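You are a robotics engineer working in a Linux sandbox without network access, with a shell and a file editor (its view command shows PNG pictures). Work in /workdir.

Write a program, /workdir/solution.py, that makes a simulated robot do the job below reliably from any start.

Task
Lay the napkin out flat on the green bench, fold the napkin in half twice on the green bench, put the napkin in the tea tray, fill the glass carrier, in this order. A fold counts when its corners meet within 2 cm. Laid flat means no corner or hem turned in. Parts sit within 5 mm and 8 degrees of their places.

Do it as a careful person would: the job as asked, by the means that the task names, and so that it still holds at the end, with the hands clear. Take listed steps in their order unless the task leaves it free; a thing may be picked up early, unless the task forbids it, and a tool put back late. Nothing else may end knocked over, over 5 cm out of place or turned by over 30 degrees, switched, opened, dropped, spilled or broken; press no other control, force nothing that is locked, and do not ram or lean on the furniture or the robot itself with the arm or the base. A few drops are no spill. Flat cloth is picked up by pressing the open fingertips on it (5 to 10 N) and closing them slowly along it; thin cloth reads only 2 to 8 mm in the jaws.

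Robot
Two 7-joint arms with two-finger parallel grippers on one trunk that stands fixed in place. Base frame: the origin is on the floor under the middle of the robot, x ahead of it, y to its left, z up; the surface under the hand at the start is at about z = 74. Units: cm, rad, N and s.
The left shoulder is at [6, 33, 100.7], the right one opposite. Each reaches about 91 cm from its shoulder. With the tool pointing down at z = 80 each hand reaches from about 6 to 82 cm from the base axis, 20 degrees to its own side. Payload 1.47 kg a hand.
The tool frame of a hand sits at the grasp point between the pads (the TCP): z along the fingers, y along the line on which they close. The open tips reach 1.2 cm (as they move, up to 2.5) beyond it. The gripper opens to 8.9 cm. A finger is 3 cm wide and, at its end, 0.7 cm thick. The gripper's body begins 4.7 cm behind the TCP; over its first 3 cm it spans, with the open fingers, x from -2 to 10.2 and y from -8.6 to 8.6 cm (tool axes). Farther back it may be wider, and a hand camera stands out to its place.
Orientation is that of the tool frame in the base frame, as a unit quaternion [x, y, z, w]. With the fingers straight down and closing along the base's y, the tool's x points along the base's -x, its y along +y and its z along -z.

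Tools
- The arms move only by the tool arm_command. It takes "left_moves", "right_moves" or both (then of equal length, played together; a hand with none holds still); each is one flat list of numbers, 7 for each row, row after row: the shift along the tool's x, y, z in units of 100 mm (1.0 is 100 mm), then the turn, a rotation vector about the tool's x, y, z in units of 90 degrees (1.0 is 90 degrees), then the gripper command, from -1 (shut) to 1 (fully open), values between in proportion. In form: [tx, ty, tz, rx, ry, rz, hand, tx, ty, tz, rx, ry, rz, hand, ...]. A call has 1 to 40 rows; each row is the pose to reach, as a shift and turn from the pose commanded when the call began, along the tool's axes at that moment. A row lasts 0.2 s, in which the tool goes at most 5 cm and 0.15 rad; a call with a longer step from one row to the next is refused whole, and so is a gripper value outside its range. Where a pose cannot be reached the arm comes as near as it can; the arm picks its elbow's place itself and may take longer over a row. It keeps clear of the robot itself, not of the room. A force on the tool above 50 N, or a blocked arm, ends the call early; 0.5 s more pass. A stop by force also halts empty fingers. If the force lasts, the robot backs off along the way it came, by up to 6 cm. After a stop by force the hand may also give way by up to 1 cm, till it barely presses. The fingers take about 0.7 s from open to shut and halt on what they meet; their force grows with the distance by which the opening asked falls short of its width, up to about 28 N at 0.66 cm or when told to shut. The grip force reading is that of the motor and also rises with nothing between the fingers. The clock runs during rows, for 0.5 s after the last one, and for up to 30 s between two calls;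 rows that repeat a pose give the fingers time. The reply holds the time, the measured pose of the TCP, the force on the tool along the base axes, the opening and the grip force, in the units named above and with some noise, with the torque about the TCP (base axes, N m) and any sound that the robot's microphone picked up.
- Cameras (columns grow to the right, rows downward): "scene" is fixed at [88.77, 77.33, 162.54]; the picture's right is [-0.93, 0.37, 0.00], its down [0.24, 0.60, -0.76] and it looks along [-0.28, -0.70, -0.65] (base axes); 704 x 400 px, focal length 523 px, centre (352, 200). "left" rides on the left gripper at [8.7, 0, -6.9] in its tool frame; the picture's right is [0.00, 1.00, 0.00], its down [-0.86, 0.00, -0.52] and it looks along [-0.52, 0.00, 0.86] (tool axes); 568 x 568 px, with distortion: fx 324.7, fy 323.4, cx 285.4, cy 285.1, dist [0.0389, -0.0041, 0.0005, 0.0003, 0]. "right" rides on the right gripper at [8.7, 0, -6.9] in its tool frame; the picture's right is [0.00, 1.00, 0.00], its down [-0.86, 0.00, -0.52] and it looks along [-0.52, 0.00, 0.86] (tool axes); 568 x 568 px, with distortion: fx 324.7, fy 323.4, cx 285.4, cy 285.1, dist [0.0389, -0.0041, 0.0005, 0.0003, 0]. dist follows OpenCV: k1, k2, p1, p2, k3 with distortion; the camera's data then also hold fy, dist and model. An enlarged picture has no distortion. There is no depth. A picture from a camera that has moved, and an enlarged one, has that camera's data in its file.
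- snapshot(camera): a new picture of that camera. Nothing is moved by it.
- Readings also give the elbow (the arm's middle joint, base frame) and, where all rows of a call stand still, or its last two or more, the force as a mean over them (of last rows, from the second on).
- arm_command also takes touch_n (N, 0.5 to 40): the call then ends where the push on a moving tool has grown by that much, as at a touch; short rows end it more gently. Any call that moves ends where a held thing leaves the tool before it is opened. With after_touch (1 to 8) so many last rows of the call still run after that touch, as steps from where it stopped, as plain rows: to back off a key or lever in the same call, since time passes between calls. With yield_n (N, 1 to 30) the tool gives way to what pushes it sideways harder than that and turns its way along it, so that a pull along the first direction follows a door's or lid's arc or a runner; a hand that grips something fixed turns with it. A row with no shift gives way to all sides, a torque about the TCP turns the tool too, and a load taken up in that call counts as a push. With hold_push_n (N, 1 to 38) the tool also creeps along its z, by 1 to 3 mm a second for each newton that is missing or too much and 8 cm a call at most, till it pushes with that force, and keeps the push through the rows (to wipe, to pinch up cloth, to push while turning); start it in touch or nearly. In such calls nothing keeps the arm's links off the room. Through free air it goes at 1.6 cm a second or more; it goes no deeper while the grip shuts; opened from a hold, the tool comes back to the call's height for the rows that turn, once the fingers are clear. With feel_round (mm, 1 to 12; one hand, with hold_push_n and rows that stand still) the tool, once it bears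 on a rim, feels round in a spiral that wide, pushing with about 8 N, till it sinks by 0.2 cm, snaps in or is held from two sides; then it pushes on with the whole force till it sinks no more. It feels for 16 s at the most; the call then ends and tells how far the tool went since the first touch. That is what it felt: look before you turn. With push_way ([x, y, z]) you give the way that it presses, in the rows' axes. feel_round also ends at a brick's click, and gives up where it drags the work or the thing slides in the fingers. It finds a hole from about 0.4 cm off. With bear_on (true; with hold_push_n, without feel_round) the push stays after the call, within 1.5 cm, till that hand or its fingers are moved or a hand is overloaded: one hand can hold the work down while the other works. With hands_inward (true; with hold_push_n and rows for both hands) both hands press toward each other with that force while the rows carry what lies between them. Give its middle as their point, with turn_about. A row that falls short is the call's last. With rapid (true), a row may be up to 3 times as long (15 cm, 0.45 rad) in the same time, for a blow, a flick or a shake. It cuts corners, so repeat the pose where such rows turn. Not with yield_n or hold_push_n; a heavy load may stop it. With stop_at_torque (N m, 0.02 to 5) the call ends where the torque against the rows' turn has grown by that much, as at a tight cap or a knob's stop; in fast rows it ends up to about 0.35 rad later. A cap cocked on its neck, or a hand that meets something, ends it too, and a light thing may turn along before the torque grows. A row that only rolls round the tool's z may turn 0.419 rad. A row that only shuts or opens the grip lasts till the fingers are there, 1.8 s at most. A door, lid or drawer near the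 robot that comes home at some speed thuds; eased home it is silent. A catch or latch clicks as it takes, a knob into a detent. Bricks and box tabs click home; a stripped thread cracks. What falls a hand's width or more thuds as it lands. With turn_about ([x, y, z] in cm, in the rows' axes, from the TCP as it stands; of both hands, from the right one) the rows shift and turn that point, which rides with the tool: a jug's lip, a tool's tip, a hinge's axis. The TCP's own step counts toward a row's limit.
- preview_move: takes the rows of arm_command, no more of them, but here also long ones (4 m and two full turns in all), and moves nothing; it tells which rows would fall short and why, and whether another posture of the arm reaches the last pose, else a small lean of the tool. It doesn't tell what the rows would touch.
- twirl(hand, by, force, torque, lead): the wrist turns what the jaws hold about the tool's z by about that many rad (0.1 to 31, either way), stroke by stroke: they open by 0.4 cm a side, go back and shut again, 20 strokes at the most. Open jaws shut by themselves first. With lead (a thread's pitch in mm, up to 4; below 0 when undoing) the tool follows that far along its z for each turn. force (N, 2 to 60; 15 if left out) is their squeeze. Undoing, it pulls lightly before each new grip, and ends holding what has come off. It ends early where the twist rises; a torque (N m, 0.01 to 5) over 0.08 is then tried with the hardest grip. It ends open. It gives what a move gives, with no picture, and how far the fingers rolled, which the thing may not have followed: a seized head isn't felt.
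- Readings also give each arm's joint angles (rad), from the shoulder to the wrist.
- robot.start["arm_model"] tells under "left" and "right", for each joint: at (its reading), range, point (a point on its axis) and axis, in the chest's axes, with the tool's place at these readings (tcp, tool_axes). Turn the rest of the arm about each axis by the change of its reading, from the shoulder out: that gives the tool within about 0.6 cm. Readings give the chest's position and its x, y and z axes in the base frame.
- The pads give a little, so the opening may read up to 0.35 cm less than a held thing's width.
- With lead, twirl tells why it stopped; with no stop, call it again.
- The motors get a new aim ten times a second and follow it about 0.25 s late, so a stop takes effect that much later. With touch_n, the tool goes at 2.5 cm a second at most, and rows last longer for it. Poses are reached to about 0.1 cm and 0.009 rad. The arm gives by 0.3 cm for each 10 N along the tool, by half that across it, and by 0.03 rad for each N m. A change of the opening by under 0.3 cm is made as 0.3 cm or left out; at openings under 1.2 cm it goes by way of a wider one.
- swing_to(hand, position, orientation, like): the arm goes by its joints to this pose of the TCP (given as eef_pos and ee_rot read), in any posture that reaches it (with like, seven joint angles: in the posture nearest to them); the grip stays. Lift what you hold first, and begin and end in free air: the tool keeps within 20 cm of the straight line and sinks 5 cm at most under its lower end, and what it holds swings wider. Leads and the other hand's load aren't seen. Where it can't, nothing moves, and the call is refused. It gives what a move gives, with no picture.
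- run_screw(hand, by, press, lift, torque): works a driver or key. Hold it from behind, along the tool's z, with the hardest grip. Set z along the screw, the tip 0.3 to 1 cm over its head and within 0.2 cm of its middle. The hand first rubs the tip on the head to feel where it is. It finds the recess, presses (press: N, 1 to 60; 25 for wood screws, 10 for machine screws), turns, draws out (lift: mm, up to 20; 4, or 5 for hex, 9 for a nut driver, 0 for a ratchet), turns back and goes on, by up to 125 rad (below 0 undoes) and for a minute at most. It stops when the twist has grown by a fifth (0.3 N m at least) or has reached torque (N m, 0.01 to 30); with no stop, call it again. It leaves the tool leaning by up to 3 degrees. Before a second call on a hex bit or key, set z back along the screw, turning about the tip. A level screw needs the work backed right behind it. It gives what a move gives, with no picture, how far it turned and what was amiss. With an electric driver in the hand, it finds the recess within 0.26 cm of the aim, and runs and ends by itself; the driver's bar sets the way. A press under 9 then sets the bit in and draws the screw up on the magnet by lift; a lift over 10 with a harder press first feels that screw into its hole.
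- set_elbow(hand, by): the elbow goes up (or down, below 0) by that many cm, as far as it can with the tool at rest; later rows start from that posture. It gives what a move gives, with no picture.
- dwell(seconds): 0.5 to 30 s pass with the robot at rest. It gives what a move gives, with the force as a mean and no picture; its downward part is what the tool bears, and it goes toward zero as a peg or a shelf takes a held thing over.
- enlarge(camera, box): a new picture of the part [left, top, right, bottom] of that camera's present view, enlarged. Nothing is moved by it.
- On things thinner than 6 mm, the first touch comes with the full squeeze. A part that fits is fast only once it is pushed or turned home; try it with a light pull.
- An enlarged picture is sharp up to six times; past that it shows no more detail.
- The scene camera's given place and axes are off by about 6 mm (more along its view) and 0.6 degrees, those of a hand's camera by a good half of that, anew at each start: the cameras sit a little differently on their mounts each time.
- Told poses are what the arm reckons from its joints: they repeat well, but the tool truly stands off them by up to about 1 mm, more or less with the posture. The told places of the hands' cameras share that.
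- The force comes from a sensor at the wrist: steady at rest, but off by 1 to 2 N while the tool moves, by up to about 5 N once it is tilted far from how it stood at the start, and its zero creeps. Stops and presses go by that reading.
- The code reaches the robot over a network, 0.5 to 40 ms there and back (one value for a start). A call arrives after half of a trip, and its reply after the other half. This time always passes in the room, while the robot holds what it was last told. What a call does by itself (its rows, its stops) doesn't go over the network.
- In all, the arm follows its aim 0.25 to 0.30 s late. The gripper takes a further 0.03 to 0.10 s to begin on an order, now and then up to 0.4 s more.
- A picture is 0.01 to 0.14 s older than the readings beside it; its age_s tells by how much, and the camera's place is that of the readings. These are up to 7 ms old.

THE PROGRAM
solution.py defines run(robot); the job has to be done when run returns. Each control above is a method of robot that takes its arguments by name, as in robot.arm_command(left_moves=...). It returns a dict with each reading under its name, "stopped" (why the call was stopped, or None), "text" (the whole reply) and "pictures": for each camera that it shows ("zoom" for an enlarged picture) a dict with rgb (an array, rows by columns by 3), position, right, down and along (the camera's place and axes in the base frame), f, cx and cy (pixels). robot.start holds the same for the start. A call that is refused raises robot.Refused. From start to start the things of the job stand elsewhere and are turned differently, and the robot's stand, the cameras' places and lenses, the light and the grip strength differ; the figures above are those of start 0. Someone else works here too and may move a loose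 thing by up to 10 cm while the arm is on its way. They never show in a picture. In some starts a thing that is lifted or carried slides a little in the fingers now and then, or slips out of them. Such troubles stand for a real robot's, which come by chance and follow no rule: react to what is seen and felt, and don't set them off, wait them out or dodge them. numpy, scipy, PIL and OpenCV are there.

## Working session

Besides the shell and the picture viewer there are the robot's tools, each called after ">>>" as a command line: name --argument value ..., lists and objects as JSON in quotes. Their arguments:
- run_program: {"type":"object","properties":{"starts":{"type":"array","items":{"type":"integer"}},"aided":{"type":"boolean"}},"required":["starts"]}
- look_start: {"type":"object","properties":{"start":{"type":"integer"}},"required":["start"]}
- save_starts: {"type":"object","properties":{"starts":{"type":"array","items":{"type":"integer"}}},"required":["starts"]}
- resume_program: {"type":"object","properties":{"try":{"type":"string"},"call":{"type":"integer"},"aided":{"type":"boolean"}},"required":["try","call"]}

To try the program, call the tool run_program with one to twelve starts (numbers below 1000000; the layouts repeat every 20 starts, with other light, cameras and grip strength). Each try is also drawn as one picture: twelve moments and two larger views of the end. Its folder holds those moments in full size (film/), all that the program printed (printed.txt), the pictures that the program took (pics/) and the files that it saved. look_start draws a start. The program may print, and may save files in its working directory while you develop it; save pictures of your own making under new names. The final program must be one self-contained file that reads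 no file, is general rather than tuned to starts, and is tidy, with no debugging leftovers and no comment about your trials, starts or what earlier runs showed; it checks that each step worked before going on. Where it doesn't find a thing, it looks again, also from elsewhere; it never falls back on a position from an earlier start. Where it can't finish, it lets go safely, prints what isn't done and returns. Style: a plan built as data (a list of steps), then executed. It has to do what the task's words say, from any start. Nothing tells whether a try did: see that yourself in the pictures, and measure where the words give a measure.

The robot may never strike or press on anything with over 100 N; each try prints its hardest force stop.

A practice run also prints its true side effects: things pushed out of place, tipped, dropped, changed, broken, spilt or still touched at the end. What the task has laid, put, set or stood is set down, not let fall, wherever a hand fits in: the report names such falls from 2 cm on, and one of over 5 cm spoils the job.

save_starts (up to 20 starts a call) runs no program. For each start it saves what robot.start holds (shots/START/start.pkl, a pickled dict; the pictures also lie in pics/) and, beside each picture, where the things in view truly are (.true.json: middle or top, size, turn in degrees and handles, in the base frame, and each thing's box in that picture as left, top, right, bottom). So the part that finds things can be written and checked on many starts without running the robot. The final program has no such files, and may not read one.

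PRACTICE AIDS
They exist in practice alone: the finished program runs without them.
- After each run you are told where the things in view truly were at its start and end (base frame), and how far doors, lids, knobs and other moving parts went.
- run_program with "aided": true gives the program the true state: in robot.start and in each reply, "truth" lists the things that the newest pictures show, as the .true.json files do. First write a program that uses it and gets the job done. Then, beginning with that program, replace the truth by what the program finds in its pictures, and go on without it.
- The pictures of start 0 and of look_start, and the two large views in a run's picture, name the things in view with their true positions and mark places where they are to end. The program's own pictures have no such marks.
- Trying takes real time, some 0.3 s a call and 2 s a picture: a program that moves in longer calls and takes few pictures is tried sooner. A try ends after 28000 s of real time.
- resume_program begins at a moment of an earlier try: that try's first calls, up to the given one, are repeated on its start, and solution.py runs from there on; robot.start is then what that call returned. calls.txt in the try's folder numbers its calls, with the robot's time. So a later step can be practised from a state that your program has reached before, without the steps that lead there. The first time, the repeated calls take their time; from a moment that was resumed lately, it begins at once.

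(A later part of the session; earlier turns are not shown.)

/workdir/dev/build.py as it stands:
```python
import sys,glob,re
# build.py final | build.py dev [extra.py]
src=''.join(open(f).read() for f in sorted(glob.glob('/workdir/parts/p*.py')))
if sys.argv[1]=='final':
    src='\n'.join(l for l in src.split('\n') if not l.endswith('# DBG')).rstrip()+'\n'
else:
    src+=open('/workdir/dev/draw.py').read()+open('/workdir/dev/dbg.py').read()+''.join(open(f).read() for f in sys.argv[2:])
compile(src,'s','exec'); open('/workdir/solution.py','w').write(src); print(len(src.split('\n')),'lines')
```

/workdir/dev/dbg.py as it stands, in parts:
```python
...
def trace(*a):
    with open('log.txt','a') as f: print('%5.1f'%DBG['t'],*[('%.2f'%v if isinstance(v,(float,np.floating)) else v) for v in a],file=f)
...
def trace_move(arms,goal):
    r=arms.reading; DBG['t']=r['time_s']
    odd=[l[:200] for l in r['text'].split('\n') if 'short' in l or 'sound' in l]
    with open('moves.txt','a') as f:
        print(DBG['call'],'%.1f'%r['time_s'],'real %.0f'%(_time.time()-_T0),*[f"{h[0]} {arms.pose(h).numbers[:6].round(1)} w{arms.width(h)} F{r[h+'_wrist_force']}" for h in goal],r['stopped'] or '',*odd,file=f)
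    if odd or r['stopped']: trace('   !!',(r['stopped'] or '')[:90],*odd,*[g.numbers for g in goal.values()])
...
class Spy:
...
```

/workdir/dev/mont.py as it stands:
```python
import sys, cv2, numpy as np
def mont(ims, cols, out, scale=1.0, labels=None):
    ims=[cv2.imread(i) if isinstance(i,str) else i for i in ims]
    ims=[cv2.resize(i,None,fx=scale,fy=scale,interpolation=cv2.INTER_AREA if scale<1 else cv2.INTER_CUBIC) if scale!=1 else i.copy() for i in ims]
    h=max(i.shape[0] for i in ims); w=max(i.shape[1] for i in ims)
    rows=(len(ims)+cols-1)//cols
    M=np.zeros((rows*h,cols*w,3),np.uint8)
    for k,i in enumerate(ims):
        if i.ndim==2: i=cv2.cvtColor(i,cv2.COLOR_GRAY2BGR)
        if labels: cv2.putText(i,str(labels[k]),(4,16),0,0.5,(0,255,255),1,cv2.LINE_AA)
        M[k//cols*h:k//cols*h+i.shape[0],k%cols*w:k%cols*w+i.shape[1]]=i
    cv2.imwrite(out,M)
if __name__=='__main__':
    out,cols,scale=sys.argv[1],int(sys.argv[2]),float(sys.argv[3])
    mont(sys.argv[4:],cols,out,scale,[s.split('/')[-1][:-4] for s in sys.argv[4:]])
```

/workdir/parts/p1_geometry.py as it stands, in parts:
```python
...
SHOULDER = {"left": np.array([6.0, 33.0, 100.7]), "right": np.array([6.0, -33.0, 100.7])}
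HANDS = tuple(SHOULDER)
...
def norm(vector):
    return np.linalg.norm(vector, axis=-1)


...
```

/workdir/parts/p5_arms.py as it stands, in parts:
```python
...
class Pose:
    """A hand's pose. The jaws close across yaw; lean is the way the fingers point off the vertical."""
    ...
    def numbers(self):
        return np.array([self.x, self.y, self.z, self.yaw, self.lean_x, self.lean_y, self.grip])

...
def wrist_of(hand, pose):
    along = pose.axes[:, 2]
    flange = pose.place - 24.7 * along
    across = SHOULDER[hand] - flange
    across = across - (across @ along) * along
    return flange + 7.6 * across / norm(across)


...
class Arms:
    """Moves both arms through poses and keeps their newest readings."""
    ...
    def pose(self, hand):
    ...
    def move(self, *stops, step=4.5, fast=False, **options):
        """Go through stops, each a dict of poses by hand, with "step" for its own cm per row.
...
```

```bash
cd /workdir; cat parts/p2_view.py parts/p3_cloth.py parts/p4_things.py dev/draw.py dev/vx.py; ls runs/011_start1; cat runs/011_start1/calls.txt | head -60 | cut -c1-200
```

```text
# ---------------------------------------------------------------- pictures
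class View:
    """A picture and its camera; mount is the camera's error (shift in cm, turn in degrees)."""

    def __init__(self, picture, mount=np.zeros(6)):
        self.picture = picture
        told = np.array([picture["right"], picture["down"], picture["along"]], float)
        self.place = np.array(picture["position"], float) + mount[:3] @ told
        self.axes = Rotation.from_rotvec(mount[3:], degrees=True).as_matrix() @ told

    def pixels(self, points):
        """Where points of the room show in the picture (column, row)."""
        picture = self.picture
        local = (points - self.place) @ self.axes.T
        depth = np.maximum(local[..., 2], 0.1)
        x, y = local[..., 0] / depth, local[..., 1] / depth
        if picture.get("dist") is not None:
            k1, k2, p1, p2, k3 = picture["dist"]
            r2 = np.minimum(x * x + y * y, 3.0)
            gain = 1 + r2 * (k1 + r2 * (k2 + r2 * k3))
            x, y = (x * gain + 2 * p1 * x * y + p2 * (r2 + 2 * x * x),
                    y * gain + p1 * (r2 + 2 * y * y) + 2 * p2 * x * y)
        return np.stack([x * picture["f"] + picture["cx"],
                         y * picture.get("fy", picture["f"]) + picture["cy"]], -1)


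class Map:
    """A view redrawn as seen from straight above, true to scale at one height."""

    def __init__(self, view, centre, half, z=BENCH, cell=0.1):
        self.view, self.z, self.cell = view, z, cell
        self.origin = np.asarray(centre, float) - half
        steps = np.arange(0, 2 * half, cell)
        self.grid = self.origin + np.stack(np.meshgrid(steps, steps), -1)
        pixels = view.pixels(at_height(self.grid, z)).astype(np.float32)
        rgb = view.picture["rgb"].astype(np.float32)
        self.seen = ((pixels > 1) & (pixels < np.array(rgb.shape[1::-1]) - 2)).all(-1)
        rgb = cv2.remap(cv2.GaussianBlur(rgb, (0, 0), 0.6), pixels[..., 0], pixels[..., 1],
                        cv2.INTER_LINEAR, borderMode=cv2.BORDER_REPLICATE)
        self.rgb = rgb  # DBG
        logs = np.log(rgb + 4)
        red, blue = logs[..., 0] - logs[..., 1], logs[..., 2] - logs[..., 1]
        green = self.seen & (0.65 * red + 0.35 * blue < -0.04) & (blue < 0.12) & (rgb[..., 1] > 50)
        if green.mean() < 0.01:
            green = np.ones_like(green)
        # Colours are taken relative to the bench, which cancels the light and the colour cast.
        self.red, self.blue = red - np.median(red[green]), blue - np.median(blue[green])
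        self.pale = 0.65 * self.red + 0.35 * self.blue      # the same in sun and in shade
        self.light = logs[..., 1] - np.median(logs[..., 1][green])

    def sample(self, image, xy):
        index = np.moveaxis((np.asarray(xy) - self.origin) / self.cell, -1, 0)[::-1]
        return ndimage.map_coordinates(image, index, np.float32, order=1, mode="nearest")

    def lifted(self, xy, z):
        """Where points at height z show in this map, and by what factor they are enlarged."""
        eye = self.view.place
        scale = (eye[2] - self.z) / (eye[2] - z)
        return eye[:2] + (xy - eye[:2]) * scale, scale

    def blur(self, image, size):
        return cv2.GaussianBlur(image.astype(np.float32), (0, 0), size / self.cell)

    def distance(self, mask):
        """Distance of every cell from the mask."""
        return cv2.distanceTransform((~mask).astype(np.uint8), cv2.DIST_L2, 5) * self.cell

    def outline(self, mask):
        """The outer edge of a mask, anticlockwise, with a point every millimetre."""
        contours, _ = cv2.findContours(mask.astype(np.uint8), cv2.RETR_EXTERNAL,
                                       cv2.CHAIN_APPROX_NONE)
        contour = max(contours, key=cv2.contourArea)
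        if cv2.contourArea(contour, oriented=True) < 0:
            contour = contour[::-1]
        points = ndimage.gaussian_filter1d(contour[:, 0] * self.cell, 1.2, axis=0, mode="wrap")
        points = np.vstack([points, points[:1]]) + self.origin
        length = np.r_[0, np.cumsum(norm(np.diff(points, axis=0)))]
        even = np.arange(0, length[-1], 0.1)
        return np.stack([np.interp(even, length, column) for column in points.T], -1)


def largest_patch(mask, weight):
    """The connected part of the mask that holds the most weight, with its holes filled."""
    labels, count = ndimage.label(mask)
    if count == 0:
        return mask
    sums = ndimage.sum(weight, labels, np.arange(1, count + 1))
    return ndimage.binary_fill_holes(labels == 1 + np.argmax(sums))


# ---------------------------------------------------------------- the napkin in a picture
@dataclass
class Tip:
    """A place on the napkin's outline where a hand could pinch it."""
    xy: np.ndarray
    outward: float          # heading from the cloth to the bare bench
    match: float = 0.0      # how well the checks there fit a corner of the napkin
    striped: int = 0        # how many of that corner's two hems carry a stripe
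    hems: tuple = ()        # headings of the outline from there, anticlockwise one first

    @property
    def is_corner(self):
        return self.match > 0.78


class Cloth:
    """The napkin as one map shows it: its mask, outline and tips."""

    def __init__(self, chart):
        self.chart = chart
        warm = (chart.blur(chart.pale, 0.08) > 0.065) & (chart.blur(chart.red - chart.blue, 0.08) > 0.04)
        red = chart.blur(chart.red, 0.15)
        dots = (red > 0.34) & (red - chart.blur(red, 1.0) > 0.08) & (chart.light > -1.2) & chart.seen
        mask = warm & (chart.light > -1.1) & chart.seen
        mask = ndimage.binary_opening(mask & (chart.distance(dots) < 4.0), iterations=2)
        self.mask = largest_patch(mask, dots)
        self.area = self.mask.sum() * chart.cell ** 2
        self.found = self.area > 25 and dots[self.mask].mean() > 0.02
        if self.found:
            self.centre = chart.grid[self.mask].mean(0)
            self.outline = chart.outline(self.mask)
            fingers = (chart.light < -0.9) & (chart.blur(chart.blue - chart.red, 0.2) < 0.25)
            hidden = np.pad(~chart.seen[1:-1, 1:-1], 1, constant_values=True)
            hidden |= ndimage.binary_opening(fingers & ~self.mask, iterations=round(0.6 / chart.cell))
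            self.whole = chart.distance(hidden)[self.mask].min() > 0.4

    def tips(self):
        """The pointed places of the outline."""
        line = self.outline
        ahead, behind = np.roll(line, -16, 0) - line, np.roll(line, 16, 0) - line
        angle = (heading(behind) - heading(ahead)) % 360
        sharpest = angle == ndimage.minimum_filter1d(angle, 21, mode="wrap")
        return [self.tip(index) for index in np.flatnonzero(sharpest & (angle < 140))]

    def tip(self, index):
        """Fit the checks beside an outline point to each kind of corner that the napkin has."""
        line = self.outline
        arms = [line[(index + way * np.arange(4, 24)) % len(line)] for way in (1, -1)]
        ways = np.array([arm[10:].mean(0) - arm[:10].mean(0) for arm in arms])
        ways /= norm(ways)[:, None]
        opening = (heading(ways[1]) - heading(ways[0])) % 360
        tip = Tip(line[index], heading(ways[0]) + opening / 2 + 180, hems=tuple(heading(ways)))
        if not 45 < opening < 130:
            return tip
        along = np.linalg.solve(np.array([ways[0], -ways[1]]).T, arms[1].mean(0) - arms[0].mean(0))
        crossing = arms[0].mean(0) + along[0] * ways[0]
        if norm(crossing - tip.xy) < 0.6:
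            tip.xy = crossing
        steps = np.arange(0.2, 3.9, 0.2)
        u, v = (axis.ravel() for axis in np.meshgrid(steps, steps))
        u, v = u[u + v < 6.0], v[u + v < 6.0]
        sides = [np.array([scale * unit(heading(way) + turn) for scale in (0.78, 0.9, 1.0, 1.08)
                           for turn in (-8, 0, 8)]) for way in ways]
        points = (tip.xy + u[:, None] * sides[0][:, None, None]
                  + v[:, None] * sides[1][None, :, None]).reshape(-1, len(u), 2)
        tone = np.interp(self.chart.sample(self.chart.red, points), (0.15, 0.31, 0.6), (0, 1, 2))
        tone -= tone.mean(1, keepdims=True)
        for first, second in itertools.product((0, 1), repeat=2):
            pattern = stripe_share(u, first) + stripe_share(v, second)
            pattern -= pattern.mean()
            match = (tone @ pattern / (norm(tone) * norm(pattern) + 1e-9)).max()
            if match > tip.match:
                tip.match, tip.striped = match, first + second
        return tip


def stripe_share(distance, hem_is_striped):
    """1 on a stripe and 0 between stripes, at a distance from a hem."""
    middle = STRIPE / 2 if hem_is_striped else CHECK - STRIPE / 2
    return np.clip((STRIPE / 2 - np.abs(wrap(distance - middle, CHECK))) / 0.3 + 0.5, 0, 1)


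# ---------------------------------------------------------------- tray, glasses and carrier in a picture
def edge_points(chart, mask, beside):
    """Points on the edge of a mask, only where it borders on the mask `beside`."""
    edge = mask & ~ndimage.binary_erosion(mask) | ~mask & ndimage.binary_dilation(mask)
    return chart.grid[edge & (chart.distance(beside) < 0.35) & (chart.distance(~chart.seen) > 0.5)]


def bare_bench(chart):
    return ((chart.blur(chart.pale, 0.1) < 0.05) & (chart.blur(chart.blue, 0.1) < 0.12)
            & (chart.light > -0.9) & chart.seen)


def fit_outline(distance, points, guesses):
    """The pose (x, y, turn) that puts most points on an outline, and their share."""
    guess = min(guesses, key=lambda pose: np.minimum(np.abs(distance(pose, points[::5])), 1).sum())
    for slack in (0.4, 0.08):
        guess = optimize.least_squares(distance, guess, args=(points,), loss="cauchy",
                                       f_scale=slack, x_scale=(1, 1, 8), max_nfev=30).x
    return guess, np.mean(np.abs(distance(guess, points)) < 0.2)


def find_tray(view, near, half=40.0):
    """The tray's pose (x, y, turn), or None."""
    def blue_patch(chart):
        mask = (chart.blur(chart.blue - chart.red, 0.1) > 0.36) & chart.seen
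        mask = ndimage.binary_opening(mask, iterations=2)
        return largest_patch(mask, mask)

    def distance(pose, points):
        foot, scale = chart.lifted(pose[:2], BENCH)
        rim = square_distance(points, pose[:2], pose[2], TRAY_HALF - TRAY_ROUND)
        base = square_distance(points, foot, pose[2], (TRAY_BASE - TRAY_ROUND) * scale)
        return np.minimum(rim, base) - TRAY_ROUND

    chart = Map(view, near, half, TRAY_RIM, cell=0.25)
    mask = blue_patch(chart)
    if mask.sum() * chart.cell ** 2 < 150:
        return None
    chart = Map(view, chart.grid[mask].mean(0), 24, TRAY_RIM)
    mask = blue_patch(chart)
    points = edge_points(chart, mask, bare_bench(chart))
    if len(points) < 900:
        return None
    centre, _, turn = cv2.minAreaRect(chart.grid[mask].astype(np.float32))
    pose, share = fit_outline(distance, points, [np.array([*centre, turn])])
    pose[2] = wrap(pose[2], 90)
    find_tray.last = (chart, points, share)  # DBG
    return pose if share > 0.6 else None


def find_glasses(view, near, half=25.0):
    """The places of the glasses that stand on the bench, the clearest first."""
    chart = Map(view, near, half, GLASS_RIM)
    pale = chart.blur(chart.pale, 0.1)
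    solid = ((chart.blur(pale, 0.15) > 0.082) | (chart.blur(chart.blue, 0.15) > 0.15)
             | (chart.light < -0.9) | ~chart.seen)
    clear = chart.distance(solid) > 0.35
    radius = norm(np.stack(np.mgrid[-34:35, -34:35], -1)) * chart.cell - GLASS_RADIUS
    inside, outside = ((np.abs(radius - side) < 0.2).astype(np.float32) for side in (-0.25, 0.25))
    response = cv2.filter2D(np.clip(pale, -0.03, 0.05), -1,
                            inside / inside.sum() - outside / outside.sum())
    peaks = (response == ndimage.maximum_filter(response, 21)) & (response > 0.005)
    shifts = np.stack(np.mgrid[-6:7, -6:7], -1).reshape(-1, 2)
    found = []
    for centre in chart.grid[peaks & (chart.blur(solid, 1.3) < 0.4)]:
        ways = unit(np.arange(0, 360, 5))
        ways = ways[chart.sample(clear, centre + (GLASS_RADIUS + 0.3) * ways) > 0.5]
        if len(ways) < 36:
            continue
        for step in (0.07, 0.015):      # the mouth is paler than the bench round it
            centres = centre + step * shifts
            inner, outer = (chart.sample(pale, centres[:, None] + (GLASS_RADIUS + side) * ways)
                            for side in (-0.15, 0.15))
            contrast = np.tanh((inner - outer) / 0.03).mean(1)
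            centre = centres[contrast.argmax()]
        if contrast.max() > 0.38:
            found.append((contrast.max(), centre))
        find_glasses.scores.append((contrast.max(), centre))  # DBG
    glasses = []
    for _, centre in sorted(found, key=lambda entry: -entry[0]):
        if all(norm(centre - other) > 1.8 * GLASS_RADIUS for other in glasses):
            glasses.append(centre)
    return glasses
find_glasses.scores = []  # DBG


def ring_places(carrier):
    return carrier[:2] + RING_OFFSET * unit(carrier[2] + np.array([45.0, 135.0, 225.0, 315.0]))


def find_carrier(view, near, half=25.0):
    """The carrier's pose (x, y, turn), or None."""
    def steel_in(chart, least):
        tint = chart.blur(chart.red - chart.blue, 0.15)
        return ((chart.blur(chart.pale, 0.05) > least) & (np.abs(tint) < 0.15)
                & (chart.light > -1.0) & chart.seen)

    def distance(pose, points):
        places = ring_places(pose)
        rings, scale = chart.lifted(places, RING_HEIGHT)
        to_rings = np.abs(norm(points[:, None] - rings) - RING_RADIUS * scale) - WIRE * scale
        to_floors = norm(points[:, None] - places) - FLOOR_RADIUS
        return np.minimum(to_rings, to_floors).min(1)

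    chart = Map(view, near, half, cell=0.2)
    steel = steel_in(chart, 0.08) & (chart.blur(chart.red, 0.5) < 0.175)
    lump = chart.blur(steel, 3.5) - chart.blur(~bare_bench(chart) & chart.seen, 9.0)
    if lump.max() < 0.25:
        return None
    centre = chart.grid[np.unravel_index(lump.argmax(), lump.shape)]
    chart = Map(view, centre, 15, BENCH + 0.2, cell=0.08)
    points = edge_points(chart, steel_in(chart, 0.06), bare_bench(chart))
    points = points[norm(points - centre) < 11.5]
    if len(points) < 400:
        return None
    guesses = [np.array([*(centre + shift), turn]) for turn in range(0, 90, 10)
               for shift in itertools.product(np.arange(-3, 3.1, 0.75), repeat=2)]
    pose, share = fit_outline(distance, points, guesses)
    pose[2] = wrap(pose[2], 90)
    find_carrier.last = (chart, points, share, lump.max())  # DBG
    return pose if share > 0.6 else None


def landmarks(view, near):
    """Points of the tray, the carrier and the glasses that a view shows."""
    points = [at_height(glass, GLASS_RIM) for glass in find_glasses(view, near, 35)]
    carrier, tray = find_carrier(view, near, 35), find_tray(view, near)
    if carrier is not None:
        points += list(at_height(ring_places(carrier), (BENCH + RING_HEIGHT) / 2))
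    if tray is not None:
        points += list(at_height(square(tray[:2], tray[2], TRAY_HALF), TRAY_RIM))
    return np.reshape(points, (-1, 3))


def calibrate(sightings):
    """The errors of both hand cameras that make sightings (hand, view, landmarks) agree."""
    points = np.vstack([marks for _, _, marks in sightings])
    same = ((norm(points[:, None] - points) < 2.8) & (points[:, None, 2] == points[:, 2])).astype(float)
    same /= same.sum(1, keepdims=True)

    def disagreement(errors):
        mounts = dict(zip(HANDS, errors.reshape(2, 6)))
        places = []
        for hand, view, marks in sightings:
            true = View(view.picture, mounts[hand])
            rays = (marks - view.place) @ view.axes.T @ true.axes
            places.append(true.place + rays * (marks[:, 2:] - true.place[2]) / rays[:, 2:])
        places = np.vstack(places)[:, :2]
        return np.r_[(places - same @ places).ravel() / 0.06, errors / 0.4]

    errors = optimize.least_squares(disagreement, np.zeros(12), loss="soft_l1", f_scale=1.5).x
    calibrate.rms = 0.06 * np.sqrt(np.mean(disagreement(errors)[:-12] ** 2))  # DBG
    return dict(zip(HANDS, errors.reshape(2, 6)))


def draw_cloth(c,tips=None,truth=None,extra=(),scale=1.0):
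    m=c.chart; im=np.ascontiguousarray(m.rgb[:,:,::-1].clip(0,255).astype(np.uint8))
    px=lambda p:tuple(int(round(v)) for v in (np.asarray(p)[:2]-m.origin)/m.cell)
    if c.found:
        for p in c.outline[::8]: cv2.circle(im,px(p),1,(255,255,0),-1)
        for t in (c.tips() if tips is None else tips):
            col=(0,255,0) if t.is_corner else (0,0,255)
            cv2.circle(im,px(t.xy),4,col,1)
            if t.match>0: cv2.putText(im,'%.2f/%d'%(t.match,t.striped),px(t.xy+2.2*unit(t.outward)-[2,0]),0,0.45,col,1,cv2.LINE_AA)
    for p in (truth if truth is not None else []): cv2.drawMarker(im,px(p),(255,0,255),cv2.MARKER_TILTED_CROSS,9,2)
    for p in extra: cv2.drawMarker(im,px(p),(0,255,255),cv2.MARKER_CROSS,11,1)
    return im
import json,cv2,numpy as np,pickle,sys
sys.path.insert(0,'/workdir/dev')
from mont import mont
def loadpic(png):
    d=json.load(open(png[:-4]+'.json')); d['rgb']=cv2.imread(png)[:,:,::-1].copy(); return d
calls.txt
d01_top.jpg
d02_aim.jpg
d03_top.jpg
d04_top.jpg
d05_top.jpg
d06_top.jpg
film
film.png
log.txt
moves.txt
pics
printed.txt
solution.py
1 1.7 s arm_command
2 1.7 s snapshot
3 4.1 s arm_command
4 4.1 s snapshot
5 6.2 s arm_command
6 6.2 s snapshot
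7 7.8 s arm_command
8 7.8 s snapshot
9 10.3 s arm_command
10 10.3 s snapshot
11 12.3 s arm_command
12 12.3 s snapshot
13 17.1 s arm_command
14 17.1 s snapshot
15 19.4 s arm_command
16 19.4 s snapshot
17 20.8 s arm_command
18 21.5 s arm_command
19 22.3 s arm_command
20 23.8 s arm_command
21 25.0 s arm_command
22 29.8 s arm_command
23 37.9 s arm_command
24 41.2 s arm_command
25 43.0 s arm_command
26 43.0 s snapshot
27 46.1 s arm_command
28 46.9 s arm_command
29 48.4 s arm_command
30 49.9 s arm_command
31 49.9 s snapshot
32 52.0 s arm_command
33 52.9 s arm_command
34 54.4 s arm_command
35 56.5 s arm_command
36 56.5 s snapshot
37 58.5 s arm_command
38 60.0 s arm_command
39 61.5 s arm_command
40 63.1 s arm_command
41 63.1 s snapshot
42 66.0 s arm_command
43 67.5 s arm_command
44 69.0 s arm_command
```

```bash
cd /workdir; python3 -c "
import pickle,numpy as np
np.set_printoptions(precision=3,suppress=True)
s=pickle.load(open('shots/0/start.pkl','rb'))
print(s.keys())
m=s['arm_model']
for h in m:
    print(h, m[h] if not isinstance(m[h],dict) else {k:(v if k!='joints' else '') for k,v in m[h].items()})
    if isinstance(m[h],dict) and 'joints' in m[h]:
        for j in m[h]['joints']: print('  ',j)
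print(s['text'][:3000])
"
```

```text
dict_keys(['stopped', 'text', 'time_s', 'left_eef_pos', 'left_ee_rot', 'left_wrist_force', 'left_torque', 'left_gripper_width', 'left_gripper_force', 'left_joint angles', 'left_elbow', 'right_eef_pos', 'right_ee_rot', 'right_wrist_force', 'right_torque', 'right_gripper_width', 'right_gripper_force', 'right_joint angles', 'right_elbow', 'chest position', 'chest axes', 'pictures', 'arm_model'])
left {'at': [0.47874, -0.10228, 0.0384, 1.91567, 0.00419, 1.32802, -2.62567], 'range': [[-3.05433, 3.05433], [-2.02458, 2.05949], [-3.05433, 3.05433], [-0.05236, 3.15905], [-3.05433, 3.05433], [-1.65806, 3.10669], [-3.05433, 3.05433]], 'point': [[6.0, 33.0, 0.0], [6.0, 33.0, 0.0], [3.34, 34.38, 29.15], [7.88, 31.8, 29.68], [38.41, 14.45, 28.98], [38.41, 14.45, 28.98], [45.02, 10.7, 19.28]], 'axis': [[0.0, 0.0, -1.0], [0.4607, 0.8876, 0.0], [0.0907, -0.0471, -0.9948], [0.4942, 0.8694, 0.0039], [-0.8444, 0.4789, 0.2402], [0.4933, 0.8699, -0.0001], [-0.0001, 0.0002, 1.0]], 'slides': [False, False, False, False, False, False, False], 'tcp': [45.02, 10.7, 4.3], 'tool_axes': [[-1.0, -0.0001, -0.0001], [-0.0001, 1.0, -0.0002], [0.0001, -0.0002, -1.0]]}
right {'at': [-1.13761, -0.67614, 0.91979, 2.21325, 0.52814, 1.40604, 2.70578], 'range': [[-3.05433, 3.05433], [-2.02458, 2.05949], [-3.05433, 3.05433], [-0.05236, 3.15905], [-3.05433, 3.05433], [-1.65806, 3.10669], [-3.05433, 3.05433]], 'point': [[6.0, -33.0, 0.0], [6.0, -33.0, 0.0], [-1.7, -16.36, 22.85], [3.14, -16.86, 24.85], [36.41, -28.04, 25.84], [36.41, -28.04, 25.84], [43.3, -31.26, 16.14]], 'axis': [[0.0, 0.0, 1.0], [0.9076, 0.4198, 0.0], [-0.2627, 0.568, 0.78], [0.2896, 0.8175, -0.4978], [0.8943, -0.4165, -0.1638], [0.4221, 0.9065, -0.0007], [-0.0001, -0.0007, -1.0]], 'slides': [False, False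, False, False, False, False, False], 'tcp': [43.29, -31.27, 1.16], 'tool_axes': [[-1.0, -0.0001, 0.0001], [-0.0001, 1.0, -0.0007], [-0.0001, -0.0007, -1.0]]}
time_s: 0.0
left_eef_pos: [45.03, 10.73, 105.0]
left_ee_rot: [0.0, 1.0, 0.0, 0.0]
left_wrist_force: [0.0, 0.0, 0.0]
left_torque: [0.0, 0.0, 0.0]
left_gripper_width: 8.87
left_gripper_force: 0.0
left_joint angles: [0.478, -0.103, 0.038, 1.916, 0.003, 1.328, -2.625]
left_elbow: [7.9, 31.8, 130.42]
right_eef_pos: [43.3, -31.24, 101.88]
right_ee_rot: [0.0, 1.0, 0.0, 0.0]
right_wrist_force: [0.0, 0.0, 0.0]
right_torque: [0.0, 0.0, 0.0]
right_gripper_width: 8.87
right_gripper_force: 0.0
right_joint angles: [-1.138, -0.675, 0.92, 2.213, 0.529, 1.407, 2.705]
right_elbow: [3.11, -16.91, 125.49]
chest position: [-0.0, 0.01, 100.71]
chest axes: [[1.0, 0.0004, 0.0], [-0.0004, 1.0, 0.0], [0.0, 0.0, 1.0]]
```

```bash
cd /workdir; for s in 1 3; do echo == $s; cut -c1-230 runs/011_start$s/moves.txt | head -24; done
```

```text
== 1
1 1.7 real 2 l [ 57.4  18.6 101.   45.2 -11.6 -11.3] w8.87 F[0.0, 0.6, 0.6] 
3 4.1 real 5 l [ 56.2  17.2  88.9 149.7  14.1  -8.1] w8.87 F[-0.8, -0.1, -1.2] 
5 6.2 real 8 l [ 51.7   7.7 101.  260.2   3.   15.7] w8.87 F[0.0, -0.4, 0.1] 
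7 7.8 real 10 r [ 52.5 -51.9 107.2 269.9  -0.2  16. ] w8.87 F[0.7, 0.5, 0.8] 
9 10.3 real 14 r [ 45.9 -30.9  94.8 180.   16.2   0.2] w8.87 F[0.0, 0.0, 0.0] 
11 12.3 real 18 l [ 38.   20.4 102.  260.2   0.1   0.1] w8.87 F[-0.1, -0.1, -0.3] r [ 53.9  -5.  110.5  70.1  -3.5  -9.3] w8.87 F[-0.3, 0.1, -0.6] 
13 17.1 real 29 r [ 52.4  -9.3 110.   90.   -0.2 -16.3] w8.87 F[-0.4, -0.1, -0.1] 
15 19.4 real 33 r [ 43.8 -19.7  81.9 107.1   0.4  -0.3] w3.29 F[-0.5, -0.3, 0.0] 
17 20.8 real 40 r [ 43.7 -19.6  76.5 107.1   0.2   0. ] w3.29 F[-0.7, -0.7, 4.5] 
18 21.5 real 44 r [ 43.7 -19.6  76.5 107.1   0.3   0. ] w3.29 F[-0.7, -0.4, 4.5] 
19 22.3 real 48 r [ 43.8 -19.6  76.5 107.1   0.3   0.2] w3.33 F[-0.5, 0.0, 5.5] 
20 23.8 real 56 r [ 45.2 -19.3  76.6 106.9  -0.    0.3] w0.15 F[-1.7, -0.2, 6.5] 
21 25.0 real 63 r [ 45.1 -19.3  78.7 107.4   0.4   0.1] w0.15 F[-0.3, 0.1, -0.3] 
22 29.8 real 91 r [ 77.1 -17.7 123.2  81.7  47.    2.6] w0.15 F[-0.2, -0.1, 0.2] 
23 37.9 real 134 r [ 33.4 -11.3  78.   82.3  19.7  -2.5] w0.15 F[-0.2, -0.1, 0.1] 
24 41.2 real 142 r [ 31.9 -11.1  84.6  82.3  19.8  -2.4] w1.96 F[-0.3, -0.1, -0.1] 
25 43.0 real 143 r [ 49.7  -7.7 110.   90.   -0.2 -16.1] w8.87 F[-0.2, 0.4, -0.2] 
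27 46.1 real 148 l [ 58.6  -3.4  94.6 166.4  -0.   -0.1] w3.33 F[-0.3, 0.3, -0.1] r [ 33.9 -11.7  93.9 109.2   0.2  -0.3] w3.33 F[-0.2, -0.1, 0.0]  left hand out of reach, approached as far as the arm can: row 5 (row 5: joint 1 at
28 46.9 real 149 l [ 58.6  -3.4  94.6 166.4  -0.   -0.1] w3.33 F[-0.5, 0.2, -0.1] r [ 33.8 -11.8  94.  109.5   0.    0.4] w3.33 F[-0.3, 0.0, 0.1]  left hand out of reach, approached as far as the arm can: row 1 (row 1: joint 1 at 
29 48.4 real 151 l [ 58.6  -3.4  94.5 166.4  -0.   -0.1] w3.04 F[-0.6, 0.0, -0.1] r [ 33.8 -11.8  94.  109.7  -0.1   0.4] w3.0 F[-0.3, -0.1, 0.1] 
30 49.9 real 153 l [ 38.   21.2 102.  166.6   0.1  -0.4] w3.04 F[-0.3, 0.1, 0.0] r [ 52.1  -8.2 109.9  90.    0.3 -16.1] w8.87 F[-0.6, 0.3, 0.5] 
32 52.0 real 156 l [ 58.4  -3.4  94.3 158.8  -0.4   0.2] w3.33 F[-0.8, -0.1, -0.1] r [ 33.6 -12.   94.1 107.8   0.1   0.1] w3.33 F[-0.2, 0.0, 0.2]  left hand out of reach, approached as far as the arm can: row 4 (row 4: joint 1 at
33 52.9 real 157 l [ 58.6  -3.4  94.3 158.9  -0.2   0. ] w3.33 F[-0.2, 0.2, 0.2] r [ 33.7 -11.6  94.  108.4  -0.4  -0.3] w3.33 F[-0.1, -0.1, 0.1]  left hand out of reach, approached as far as the arm can: row 1 (row 1: joint 1 at 
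34 54.4 real 158 l [ 58.6  -3.4  94.3 158.9  -0.2   0. ] w3.04 F[-0.3, 0.1, 0.4] r [ 33.7 -11.6  94.  108.4  -0.4  -0.3] w3.0 F[-0.2, 0.0, 0.3] 
== 3
1 1.5 real 2 l [ 47.6  11.8 101.   45.2 -11.4 -11.2] w8.89 F[0.3, 0.0, -0.2] 
3 3.8 real 5 l [ 46.5  10.6  89.  149.7  13.9  -8.2] w8.89 F[-0.6, 0.7, -0.3] 
5 5.9 real 8 l [ 41.9   1.  101.  260.1   2.8  15.9] w8.89 F[0.0, -0.4, 0.2] 
7 7.5 real 10 r [ 42.2 -56.2 107.  269.8   0.   16.3] w8.89 F[0.0, 0.6, 0.3] 
9 9.1 real 13 r [ 35.7 -34.9  94.8 180.   15.9  -0.5] w8.89 F[-0.5, 0.3, 0.0] 
11 11.0 real 17 l [ 38.   16.3 101.9 260.2   0.1  -0.3] w8.89 F[0.0, -0.2, -0.2] r [ 44.2  -7.5 110.   70.4  -5.4 -14.6] w8.89 F[-0.8, 0.2, -0.1] 
13 15.1 real 26 r [ 42.2 -13.4 110.   90.   -0.1 -16. ] w8.89 F[-0.5, 0.4, -0.3] 
15 19.1 real 33 l [ 48.8 -16.9  82.  151.   -0.1  -0.1] w3.31 F[0.4, -0.1, -0.2] r [ 33.7 -24.9  82.  107.2   0.1   0.1] w3.28 F[-0.4, 0.1, 0.0] 
18 20.6 real 46 l [ 47.8 -17.7  76.7 151.   -0.1  -0.2] w3.31 F[-0.1, 0.3, 3.5] r [ 34.  -24.8  76.6 107.2   0.4  -0.3] w3.31 F[-0.5, -0.3, 5.5] 
19 21.3 real 50 l [ 47.8 -17.7  76.7 151.   -0.2  -0.3] w3.31 F[0.1, 0.5, 4.3] r [ 34.  -24.8  76.6 107.4   0.4  -0.2] w3.31 F[0.0, 0.2, 6.0] 
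20 22.1 real 54 l [ 47.8 -17.8  76.6 151.   -0.1  -0.3] w3.31 F[-0.1, 0.3, 5.3] r [ 34.  -24.8  76.6 107.4   0.4  -0.2] w3.31 F[-0.5, 0.2, 6.1] 
21 23.8 real 68 l [ 47.1 -19.1  76.7 151.    0.3  -0.3] w0.31 F[0.6, 1.2, 6.5] r [ 35.3 -24.3  76.6 107.2   0.5  -0.2] w0.16 F[-1.9, -0.6, 7.9] 
22 25.7 real 82 l [ 46.9 -18.9  78.5 151.   -0.4  -0.1] w0.23 F[0.1, 0.2, 0.2] r [ 35.2 -24.4  78.7 107.2  -0.   -0.3] w0.16 F[-0.7, 0.1, -0.3] 
23 29.9 real 119 l [ 73.5 -10.4 114.5  89.5  48.6 -18.2] w0.23 F[-0.4, 1.0, 0.6] r [ 74.4 -29.2 114.8  90.1  26.2   0.5] w0.16 F[-1.6, 0.7, 0.9] 
24 32.1 real 133 l [ 73.7  -7.3 114.2  89.8  46.  -16.2] w0.23 F[-0.2, -1.0, -0.1] r [ 74.4 -32.1 114.5  90.2  26.4   0.5] w0.16 F[-0.7, 2.7, -0.3] stopped in row 4 (right hand): the force on the tool changed by as much as was ask
25 39.7 real 169 l [33.8 -8.5 77.2 90.6 20.9  0.1] w0.27 F[1.2, -1.2, 6.9] r [ 33.6 -32.   77.   89.9  19.9  -0.5] w0.16 F[0.1, 2.1, 0.4] 
26 45.0 real 188 l [32.3 -8.3 83.4 90.  20.2  0.2] w2.57 F[-0.3, 0.4, -0.4] r [ 32.2 -31.9  82.   89.9  20.1  -1.4] w2.46 F[-0.6, 0.3, -0.5]  right hand out of reach, approached as far as the arm can: row 8 (row 8: joint 1, 5 at i
27 45.8 real 191 l [32.3 -8.4 88.7 90.  20.2  0.2] w2.57 F[0.0, 0.0, 0.6] r [ 32.3 -31.8  84.3  89.7  20.3  -2.6] w2.46 F[-0.6, 0.6, -0.3]  right hand out of reach, approached as far as the arm can: row 1 (row 1: joint 1, 5 at its
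28 46.5 real 193 l [32.3 -8.4 91.4 90.2 20.2  0.2] w2.57 F[-0.5, 0.4, 0.1] r [ 32.5 -31.8  86.6  89.3  20.3  -3.9] w8.85 F[-0.5, 0.4, 0.1]  right hand out of reach, approached as far as the arm can: row 1 (row 1: joint 1, 5 at its
29 47.3 real 194 l [32.3 -8.5 93.9 90.2 20.2  0.2] w2.57 F[-0.3, 0.3, -0.1] r [ 32.7 -31.8  89.   89.1  20.2  -4.7] w8.85 F[-0.4, 0.7, -0.2]  right hand out of reach, approached as far as the arm can: row 1 (row 1: joint 1, 5 at i
30 48.0 real 195 l [32.3 -8.5 94.  90.2 20.2  0.2] w2.57 F[-0.1, 0.4, 0.0] r [ 32.9 -31.9  92.9  88.8  20.2  -6. ] w8.85 F[-1.4, 0.7, 0.1]  right hand out of reach, approached as far as the arm can: row 1 (row 1: joint 1, 5 at its
31 49.0 real 196 l [32.9 -6.  94.8 89.9 18.1  0.3] w2.57 F[0.0, 0.3, -0.1] r [ 34.4 -31.5  95.2 103.4  18.1  -5.8] w8.85 F[-0.4, 0.7, -0.1]  right hand out of reach, approached as far as the arm can: row 2 (row 2: joint 1, 5 at it
33 50.0 real 197 l [33.9 -1.1 96.4 90.1 14.3  0.2] w2.57 F[-0.1, 0.3, 0.0] r [ 36.4 -30.9  96.7 121.5  16.3  -5. ] w8.85 F[-0.7, 0.0, 0.4]  right hand out of reach, approached as far as the arm can: row 2 (row 2: joint 1, 5 at its
35 51.5 real 199 l [ 38.   16.  102.1  90.3  -0.3  -0. ] w2.57 F[-0.1, -0.5, -0.3] r [ 44.8 -17.8 107.4  95.7   3.5 -13.6] w8.85 F[-1.0, 0.2, -0.4]  right hand out of reach, approached as far as the arm can: row 3 (row 3: joint 1,
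```

```bash
cd /workdir; for s in 0 6 7; do echo == $s; grep -v '!!\|refused' runs/011_start$s/log.txt | cut -c1-210 | head -40; done
```

```text
== 0
  0.0 /workdir/runs/011_start0 0
  0.0 {'follow': 0.0, 'bear': 0.0, 'rows': 1, 'open': 2.5, 'away': 1.5, 'rise': 1.5, 'lean': 20, 'height': 0.4, 'slack': 0.6, 'least': 24, 'tries': 5}
  0.0 scene [ 52.   -20.26] [ 52.   -50.26] [59.95  9.93]
 12.3 stock {'left': array([ 0.22, -0.1 , -0.01,  0.23, -0.11, -0.37]), 'right': array([-0.2 ,  0.27,  0.17,  0.22,  0.09,  0.11])} rms 0.014 [ 53.13 -53.61 -26.95] [59.86 10.37 -3.38] [array([46.35,  1.39]), a
 16.3 stock {'left': array([ 0.25, -0.15, -0.04,  0.33,  0.  , -0.72]), 'right': array([-0.23,  0.26,  0.15,  0.21,  0.11,  0.12])} rms 0.013 [ 53.08 -53.57 -26.94] [59.86 10.32 -3.77] [array([46.3 ,  1.43]), a
 16.3 spot (array([ 49.75, -19.32]), np.float64(0.0))
 20.7    seen area 208 whole True call 16 truth [[53.4, -18.5, 74.1], [42.5, -25.2, 74.6], [46.4, -17.5, 75.2], [53.2, -22.6, 78.9]] 0.17 81.20
 20.7 holds 39.15 {'right': (array([ 42.49, -25.5 ]), np.float64(0.91), 1, array([289.07,   0.  ,  -0.  ]), -1)}
 23.6    aim right [ 0.3  -0.24]
 25.0    press {'right': np.float64(4.4)} [np.float64(76.6)]
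 25.7    press {'right': np.float64(6.0)} [np.float64(76.57)]
 27.0    shut [(0.17, array([ 0.7, -0.1,  5.8]), np.float64(76.6))]
 28.1    lifted [0.17]
 39.3    laid call 24 truth [[63.3, -26.7, 74.9], [34.6, -14.7, 75.1], [62.5, -22.5, 74.1], [69.1, -22.4, 74.3]] 0.36 76.90
 43.8    seen area 410 whole True call 27 truth [[63.3, -26.7, 74.8], [34.2, -13.9, 74.5], [62.5, -22.5, 74.1], [69.1, -22.4, 74.3]] 0.36 76.80
 43.8 holds 20.66 {'left': (array([ 33.71, -16.81]), np.float64(0.37), 0, array([105.4,  -0. ,   0. ]), 1), 'right': (array([ 63.43, -29.9 ]), np.float64(0.81), 1, array([217.41,  -0.  ,  -0.  ]), 1)}
 46.7    aim left [0.24 0.52]
 46.7    aim right [-2.12  0.66]
 50.8    seen area 410 whole True call 33 truth [[63.3, -26.7, 74.8], [34.2, -13.9, 74.5], [62.5, -22.5, 74.1], [69.1, -22.4, 74.3]] 0.36 76.80
 50.8 holds 20.29 {'left': (array([ 33.2 , -16.65]), np.float64(0.37), 0, array([104.33,  -0.  ,   0.  ]), 1), 'right': (array([ 62.79, -29.64]), np.float64(0.82), 1, array([216.55,  -0.  ,  -0.  ]), 1)}
 54.2    aim left [0.84 0.29]
 54.2    aim right [-1.39  0.45]
 56.0    press {'left': np.float64(3.4), 'right': np.float64(6.4)} [np.float64(76.6), np.float64(76.76)]
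 56.8    press {'left': np.float64(4.8), 'right': np.float64(6.6)} [np.float64(76.59), np.float64(76.76)]
 58.0    shut [(0.2, array([ 1.5, -0.6,  5.3]), np.float64(76.65)), (0.43, array([-1.9,  1.5,  8.3]), np.float64(76.81))]
 59.7    lifted [0.2, 0.2]
 65.5    taut 25.98 [array([ 0. , -0.8,  0.1]), array([0.3, 0.9, 0. ])] [0.2, 0.2]
 65.5    hung call 42 truth [[75.8, -8.8, 82.3], [74.9, -3.3, 112.2], [77.8, -27.4, 111.2], [75.1, -36.5, 89.9]] 0.11 115.00
 72.5    laid call 43 truth [[65.1, -9.6, 74.1], [34.1, -3.7, 75.1], [37.7, -27.4, 74.8], [55.8, -39.1, 74.1]] 0.72 76.80
108.8 FAIL no view of the bench could be reached
== 6
  0.0 /workdir/runs/011_start6 6
  0.0 {'follow': 0.0, 'bear': 0.0, 'rows': 1, 'open': 2.5, 'away': 1.5, 'rise': 1.5, 'lean': 20, 'height': 0.4, 'slack': 0.6, 'least': 17, 'tries': 5}
  0.0 scene [ 50.69 -30.45] [ 50.69 -60.45] [59.63 -3.94]
 13.0 stock {'left': array([-0.29, -0.03, -0.  ,  0.08, -0.18,  0.51]), 'right': array([ 0.49, -0.44,  0.03,  0.17, -0.2 ,  0.23])} rms 0.030 [ 49.88 -63.27  21.55] [60.69 -3.3  10.41] [array([36.99,  1.51]), a
 13.0 spot (array([ 49.75, -29.02]), np.float64(0.0))
 16.6    seen area 200 whole True call 14 truth [[53.4, -28.5, 74.1], [42.5, -35.2, 74.6], [46.4, -27.5, 75.2], [53.2, -32.6, 78.9]] 0.17 81.20
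 16.6 holds 27.80 {'left': (array([ 59.9 , -26.06]), np.float64(0.48), 0, array([135.88,  21.54, -20.89]), -1), 'right': (array([ 42.57, -35.77]), np.float64(0.93), 1, array([288.71,   0.  ,  -0.  ]), -1)}
 21.1    aim left [-0.67 -0.46]
 21.1    aim right [0.03 0.19]
 23.0    press {'left': np.float64(5.7), 'right': np.float64(4.7)} [np.float64(76.91), np.float64(76.58)]
 24.3    shut [(0.83, array([0.3, 0.1, 6. ]), np.float64(76.97)), (0.14, array([ 0.7, -0.1,  5.2]), np.float64(76.6))]
 25.4    lifted [0.79, 0.14]
 33.3    taut 29.13 [array([ 1.2, -3. ,  0.5]), array([-0.1,  2.1,  0.2])] [0.25, 0.14]
 33.3    hung call 22 truth [[78.1, -16.9, 99.1], [75.1, -43.3, 112.8], [73.7, -29.6, 92.2], [74.9, -15.4, 105.3]] 0.16 114.80
 40.5    laid call 23 truth [[44.4, -17.6, 74.1], [34.3, -43.0, 75.2], [50.7, -30.0, 74.1], [37.7, -14.2, 74.0]] 0.34 77.80
 57.7    seen area 400 whole True call 42 truth [[44.4, -17.6, 74.1], [33.8, -41.4, 74.1], [50.1, -30.4, 74.1], [37.2, -14.5, 74.1]] 0.36 78.00
 57.7 holds 6.10 {'left': (array([ 50.09, -30.44]), np.float64(0.94), 0, array([ 64.45, -17.25, -36.09]), -1), 'right': (array([ 34.76, -42.26]), 0.79, 1, array([189.71,  -0.  ,  -0.  ]), 1)}
 64.5    seen area 398 whole True call 47 truth [[44.4, -17.6, 74.1], [33.8, -41.4, 74.1], [50.1, -30.4, 74.1], [37.2, -14.5, 74.1]] 0.36 78.00
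 64.5 holds 5.27 {'left': (array([ 49.99, -30.5 ]), np.float64(0.95), 0, array([ 65.05, -12.65, -27.2 ]), -1), 'right': (array([ 34.84, -42.46]), 0.79, 1, array([193.29,  -0.  ,  -0.  ]), 1)}
 71.3    seen area 399 whole True call 52 truth [[44.4, -17.6, 74.1], [33.8, -41.4, 74.1], [50.1, -30.4, 74.1], [37.2, -14.5, 74.1]] 0.36 78.00
 71.3 holds 5.28 {'left': (array([ 50.06, -30.41]), np.float64(0.95), 0, array([ 66.78, -11.83, -27.57]), -1), 'right': (array([ 34.78, -42.32]), 0.79, 1, array([191.38,  -0.  ,  -0.  ]), 1)}
 77.8    seen area 399 whole True call 57 truth [[44.4, -17.6, 74.1], [33.8, -41.4, 74.1], [50.1, -30.4, 74.1], [37.2, -14.5, 74.1]] 0.36 78.00
 77.8 holds 5.08 {'left': (array([ 50.02, -30.46]), np.float64(0.96), 0, array([ 65.92, -12.24, -27.39]), -1), 'right': (array([ 34.73, -42.44]), 0.79, 1, array([190.14,  -0.  ,  -0.  ]), 1)}
 81.9 FAIL the napkin did not come to lie flat
== 7
  0.0 /workdir/runs/011_start7 7
  0.0 {'follow': 0.5, 'bear': 0.0, 'rows': 5, 'open': 2.0, 'away': 1.5, 'rise': 1.5, 'lean': 20, 'height': 1.5, 'slack': 0.6, 'least': 17, 'tries': 5}
  0.0 scene [ 43.21 -30.78] [ 43.21 -60.78] [48.6  1.4]
 11.2 stock {'left': array([-0.15, -0.3 ,  0.01,  0.28, -0.02,  0.32]), 'right': array([-0.3 ,  0.6 ,  0.1 , -0.04,  0.15, -0.09])} rms 0.022 [ 42.   -59.7  -15.79] [49.65  2.24 -8.76] [array([36.24, -7.19]), a
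 15.6 stock {'left': array([-0.11, -0.22,  0.05,  0.12,  0.03,  0.45]), 'right': array([-0.3 ,  0.6 ,  0.1 , -0.04,  0.15, -0.09])} rms 0.022 [ 42.   -59.7  -15.79] [49.63  2.24 -8.59] [array([36.26, -7.19]), a
 15.6 spot (array([ 52.75, -29.45]), np.float64(-10.0))
 19.5    seen area 201 whole True call 16 truth [[43.4, -28.6, 74.1], [32.5, -35.2, 74.6], [36.4, -27.6, 75.2], [43.2, -32.6, 78.9]] 0.17 81.20
 19.5 holds 28.09 {'left': (array([ 49.44, -25.49]), 0.0, 0, array([149.65,   8.63,  -5.05]), -1), 'right': (array([ 32.35, -35.37]), np.float64(0.93), 1, array([287.49,  -3.01,   9.54]), -1)}
 24.1    aim left [-0.77 -0.68]
 24.1    aim right [ 0.15 -0.23]
 25.7    press {'left': np.float64(3.9), 'right': np.float64(6.8)} [np.float64(76.82), np.float64(76.7)]
 26.5    press {'left': np.float64(5.2), 'right': np.float64(6.7)} [np.float64(76.8), np.float64(76.7)]
 28.6    shut [(0.82, array([0.8, 1.1, 5.9]), np.float64(76.88)), (0.16, array([-2. , -0.3,  8.2]), np.float64(76.78))]
 29.7    lifted [0.82, 0.16]
 38.3    taut 29.88 [array([ 0.4, -3.2, -1.3]), array([0.4, 1.5, 0. ])] [0.86, 0.16]
 38.3    hung call 25 truth [[75.3, -21.9, 98.0], [70.3, -47.3, 112.6], [71.4, -34.1, 92.1], [69.6, -8.7, 108.8]] 0.16 114.30
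 39.1    laid call 26 truth [[77.1, -22.3, 98.0], [72.8, -47.6, 112.3], [75.0, -34.2, 92.3], [69.8, -9.1, 108.6]] 0.15 114.20
 45.1    seen area 108 whole False call 29 truth [[76.8, -21.2, 74.1], [80.7, 7.0, 74.1], [91.7, 7.5, 74.1], [72.6, -14.2, 75.6]] 0.37 78.40
 47.5    seen area 402 whole True call 31 truth [[76.8, -21.2, 74.1], [80.7, 7.0, 74.1], [91.7, 7.5, 74.1], [72.6, -14.2, 75.6]] 0.37 78.40
 47.5 holds 22.22 {'left': (array([71.61, 10.61]), np.float64(0.48), 0, array([29.81,  8.68,  4.97]), 1), 'right': (array([ 68.57, -15.87]), np.float64(0.85), 2, array([269.14,  -0.  ,  -0.  ]), -1)}
 52.6    aim left [ 0.73 -0.41]
 52.6    aim right [ 0.07 -0.45]
 54.3    press {'left': np.float64(3.6), 'right': np.float64(4.3)} [np.float64(76.85), np.float64(76.64)]
 55.1    press {'left': np.float64(4.4), 'right': np.float64(4.2)} [np.float64(76.83), np.float64(76.63)]
 55.8    press {'left': np.float64(5.2), 'right': np.float64(4.9)} [np.float64(76.8), np.float64(76.58)]
 57.4    shut [(0.23, array([-0.3,  1.3,  5.5]), np.float64(76.85)), (0.2, array([-1.3,  0.1,  5.8]), np.float64(76.61))]
 59.3    lifted [0.23, 0.2]
 67.0    taut 31.94 [array([ 0.3, -3.5, -1.1]), array([0.8, 2. , 0.1])] [0.23, 0.2]
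 67.0    hung call 41 truth [[69.5, -51.1, 104.3], [73.9, -19.0, 102.8], [75.6, -12.4, 96.1], [71.6, -44.4, 91.2]] 0.12 113.80
 67.8    laid call 42 truth [[72.2, -51.4, 104.0], [74.9, -19.2, 102.9], [75.5, -12.5, 96.1], [76.6, -44.4, 91.3]] 0.14 113.90
 74.2    seen area 435 whole False call 45 truth [[74.6, -46.2, 74.1], [77.8, -15.7, 74.9], [74.0, -9.9, 74.4], [77.2, -41.2, 74.1]] 0.39 77.10
 76.7    seen area 446 whole True call 47 truth [[74.6, -46.2, 74.1], [77.8, -15.7, 74.9], [74.0, -9.9, 74.4], [77.2, -41.2, 74.1]] 0.39 77.10
 76.7 holds 24.71 {'left': (array([ 77.37, -10.93]), 0.0, 0, array([135.66,  28.61, -27.96]), -1), 'right': (array([ 72.9, -48. ]), 0.79, 2, array([138.74,  -0.  ,   0.  ]), 1)}
 83.3    aim left [-0.16 -0.29]
 83.3    aim right [0.24 1.32]
 84.9    press {'left': np.float64(2.9), 'right': np.float64(3.1)} [np.float64(76.98), np.float64(76.64)]
 85.6    press {'left': np.float64(4.4), 'right': np.float64(4.4)} [np.float64(76.98), np.float64(76.64)]
 86.4    press {'left': np.float64(5.3), 'right': np.float64(5.4)} [np.float64(76.98), np.float64(76.62)]
 88.0    shut [(0.7, array([1. , 0. , 4.4]), np.float64(77.01)), (0.0, array([-0.2, -1.1,  4.7]), np.float64(76.62))]
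 90.4    lifted [0.2, 0.0]
```

```bash
cd /workdir; python3 - <<'E'
import re
s=open('dev/dbg.py').read()
s=s.replace("F{r[h+'_wrist_force']}\" for h in goal]","F{r[h+'_wrist_force']} J{np.degrees(r[h+'_joint angles']).round().astype(int)}\" for h in goal]")
open('dev/dbg.py','w').write(s)
E
cat > dev/x2.py <<'E'
import os
EXP={}
def PRESS(p): return 0
def swivel(arms,h):
    p=arms.pose(h); W=wrist_of(h,p); S=SHOULDER[h]; E=np.array(arms.reading[h+'_elbow'])
    way=(W-S)/norm(W-S); up=np.array([0,0,1.])-way[2]*way; up/=norm(up); side=np.cross(up,way)
    return np.degrees(np.arctan2((E-S)@side,(E-S)@up))
def show(arms,tag,hs=HANDS):
    r=arms.reading; DBG['t']=r['time_s']
    trace(tag,*[f"{h[0]} {arms.pose(h).numbers[:6].round().astype(int)} J{np.degrees(r[h+'_joint angles']).round().astype(int)} sw{swivel(arms,h):.0f}" for h in hs],'SHORT' if 'out of reach' in r['text'] else '')
def swing(arms,h,pose,like):
    try:
        arms.reading=arms.robot.swing_to(hand=h,position=[float(v) for v in pose.place],orientation=[float(v) for v in Rotation.from_matrix(pose.axes).as_quat()],like=[float(v) for v in np.radians(like)])
        show(arms,'swing',[h]); 
    except arms.robot.Refused as e: trace('refused',e)
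def run(robot):
    v=int(os.getcwd().split('start')[-1]); robot=Spy(robot); arms=Arms(robot)
    show(arms,'start')
    L=lambda x,y,z,yaw,lx=0,ly=0:Pose(x,y,z,yaw,lx,ly)
    a={'left':L(45,10,100,90),'right':L(45,-30,100,90)}
    if v==1:
        swing(arms,'left',a['left'],[30,0,0,120,0,70,-60]); trace(arms.reading['text'][:300]); swing(arms,'right',a['right'],[0,0,0,120,0,70,90])
    if v==2:
        swing(arms,'left',a['left'],[-60,30,90,120,-30,70,-60]); swing(arms,'right',a['right'],[-90,30,90,120,-30,70,90])
    if v==3:
        swing(arms,'left',a['left'],[120,30,-90,120,30,70,-60]); swing(arms,'right',a['right'],[90,30,-90,120,30,70,90])
    arms.move(a,fast=True); show(arms,'a')
    for k in range(2):
        for stop in ({'left':L(60,-3,92,160),'right':L(34,-28,92,200)},{'left':L(50,0,115,90,20,-5),'right':L(50,-30,115,90,10)},{'left':L(72,-3,112,90,46,-16),'right':L(73,-33,112,90,26)},
                 {'left':L(52,-3,104,90,20),'right':L(52,-33,104,90,20)},{'left':L(34,-3,90,90,20),'right':L(34,-33,90,90,20)},{'left':L(34,-3,98,90,20),'right':L(34,-33,98,90,20)},{'left':L(38,20,102,90),'right':L(52,-10,110,90,0,-16)},a):
            arms.move(stop); show(arms,'')
E
python3 dev/build.py dev dev/x2.py
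```

```text
1076 lines
```

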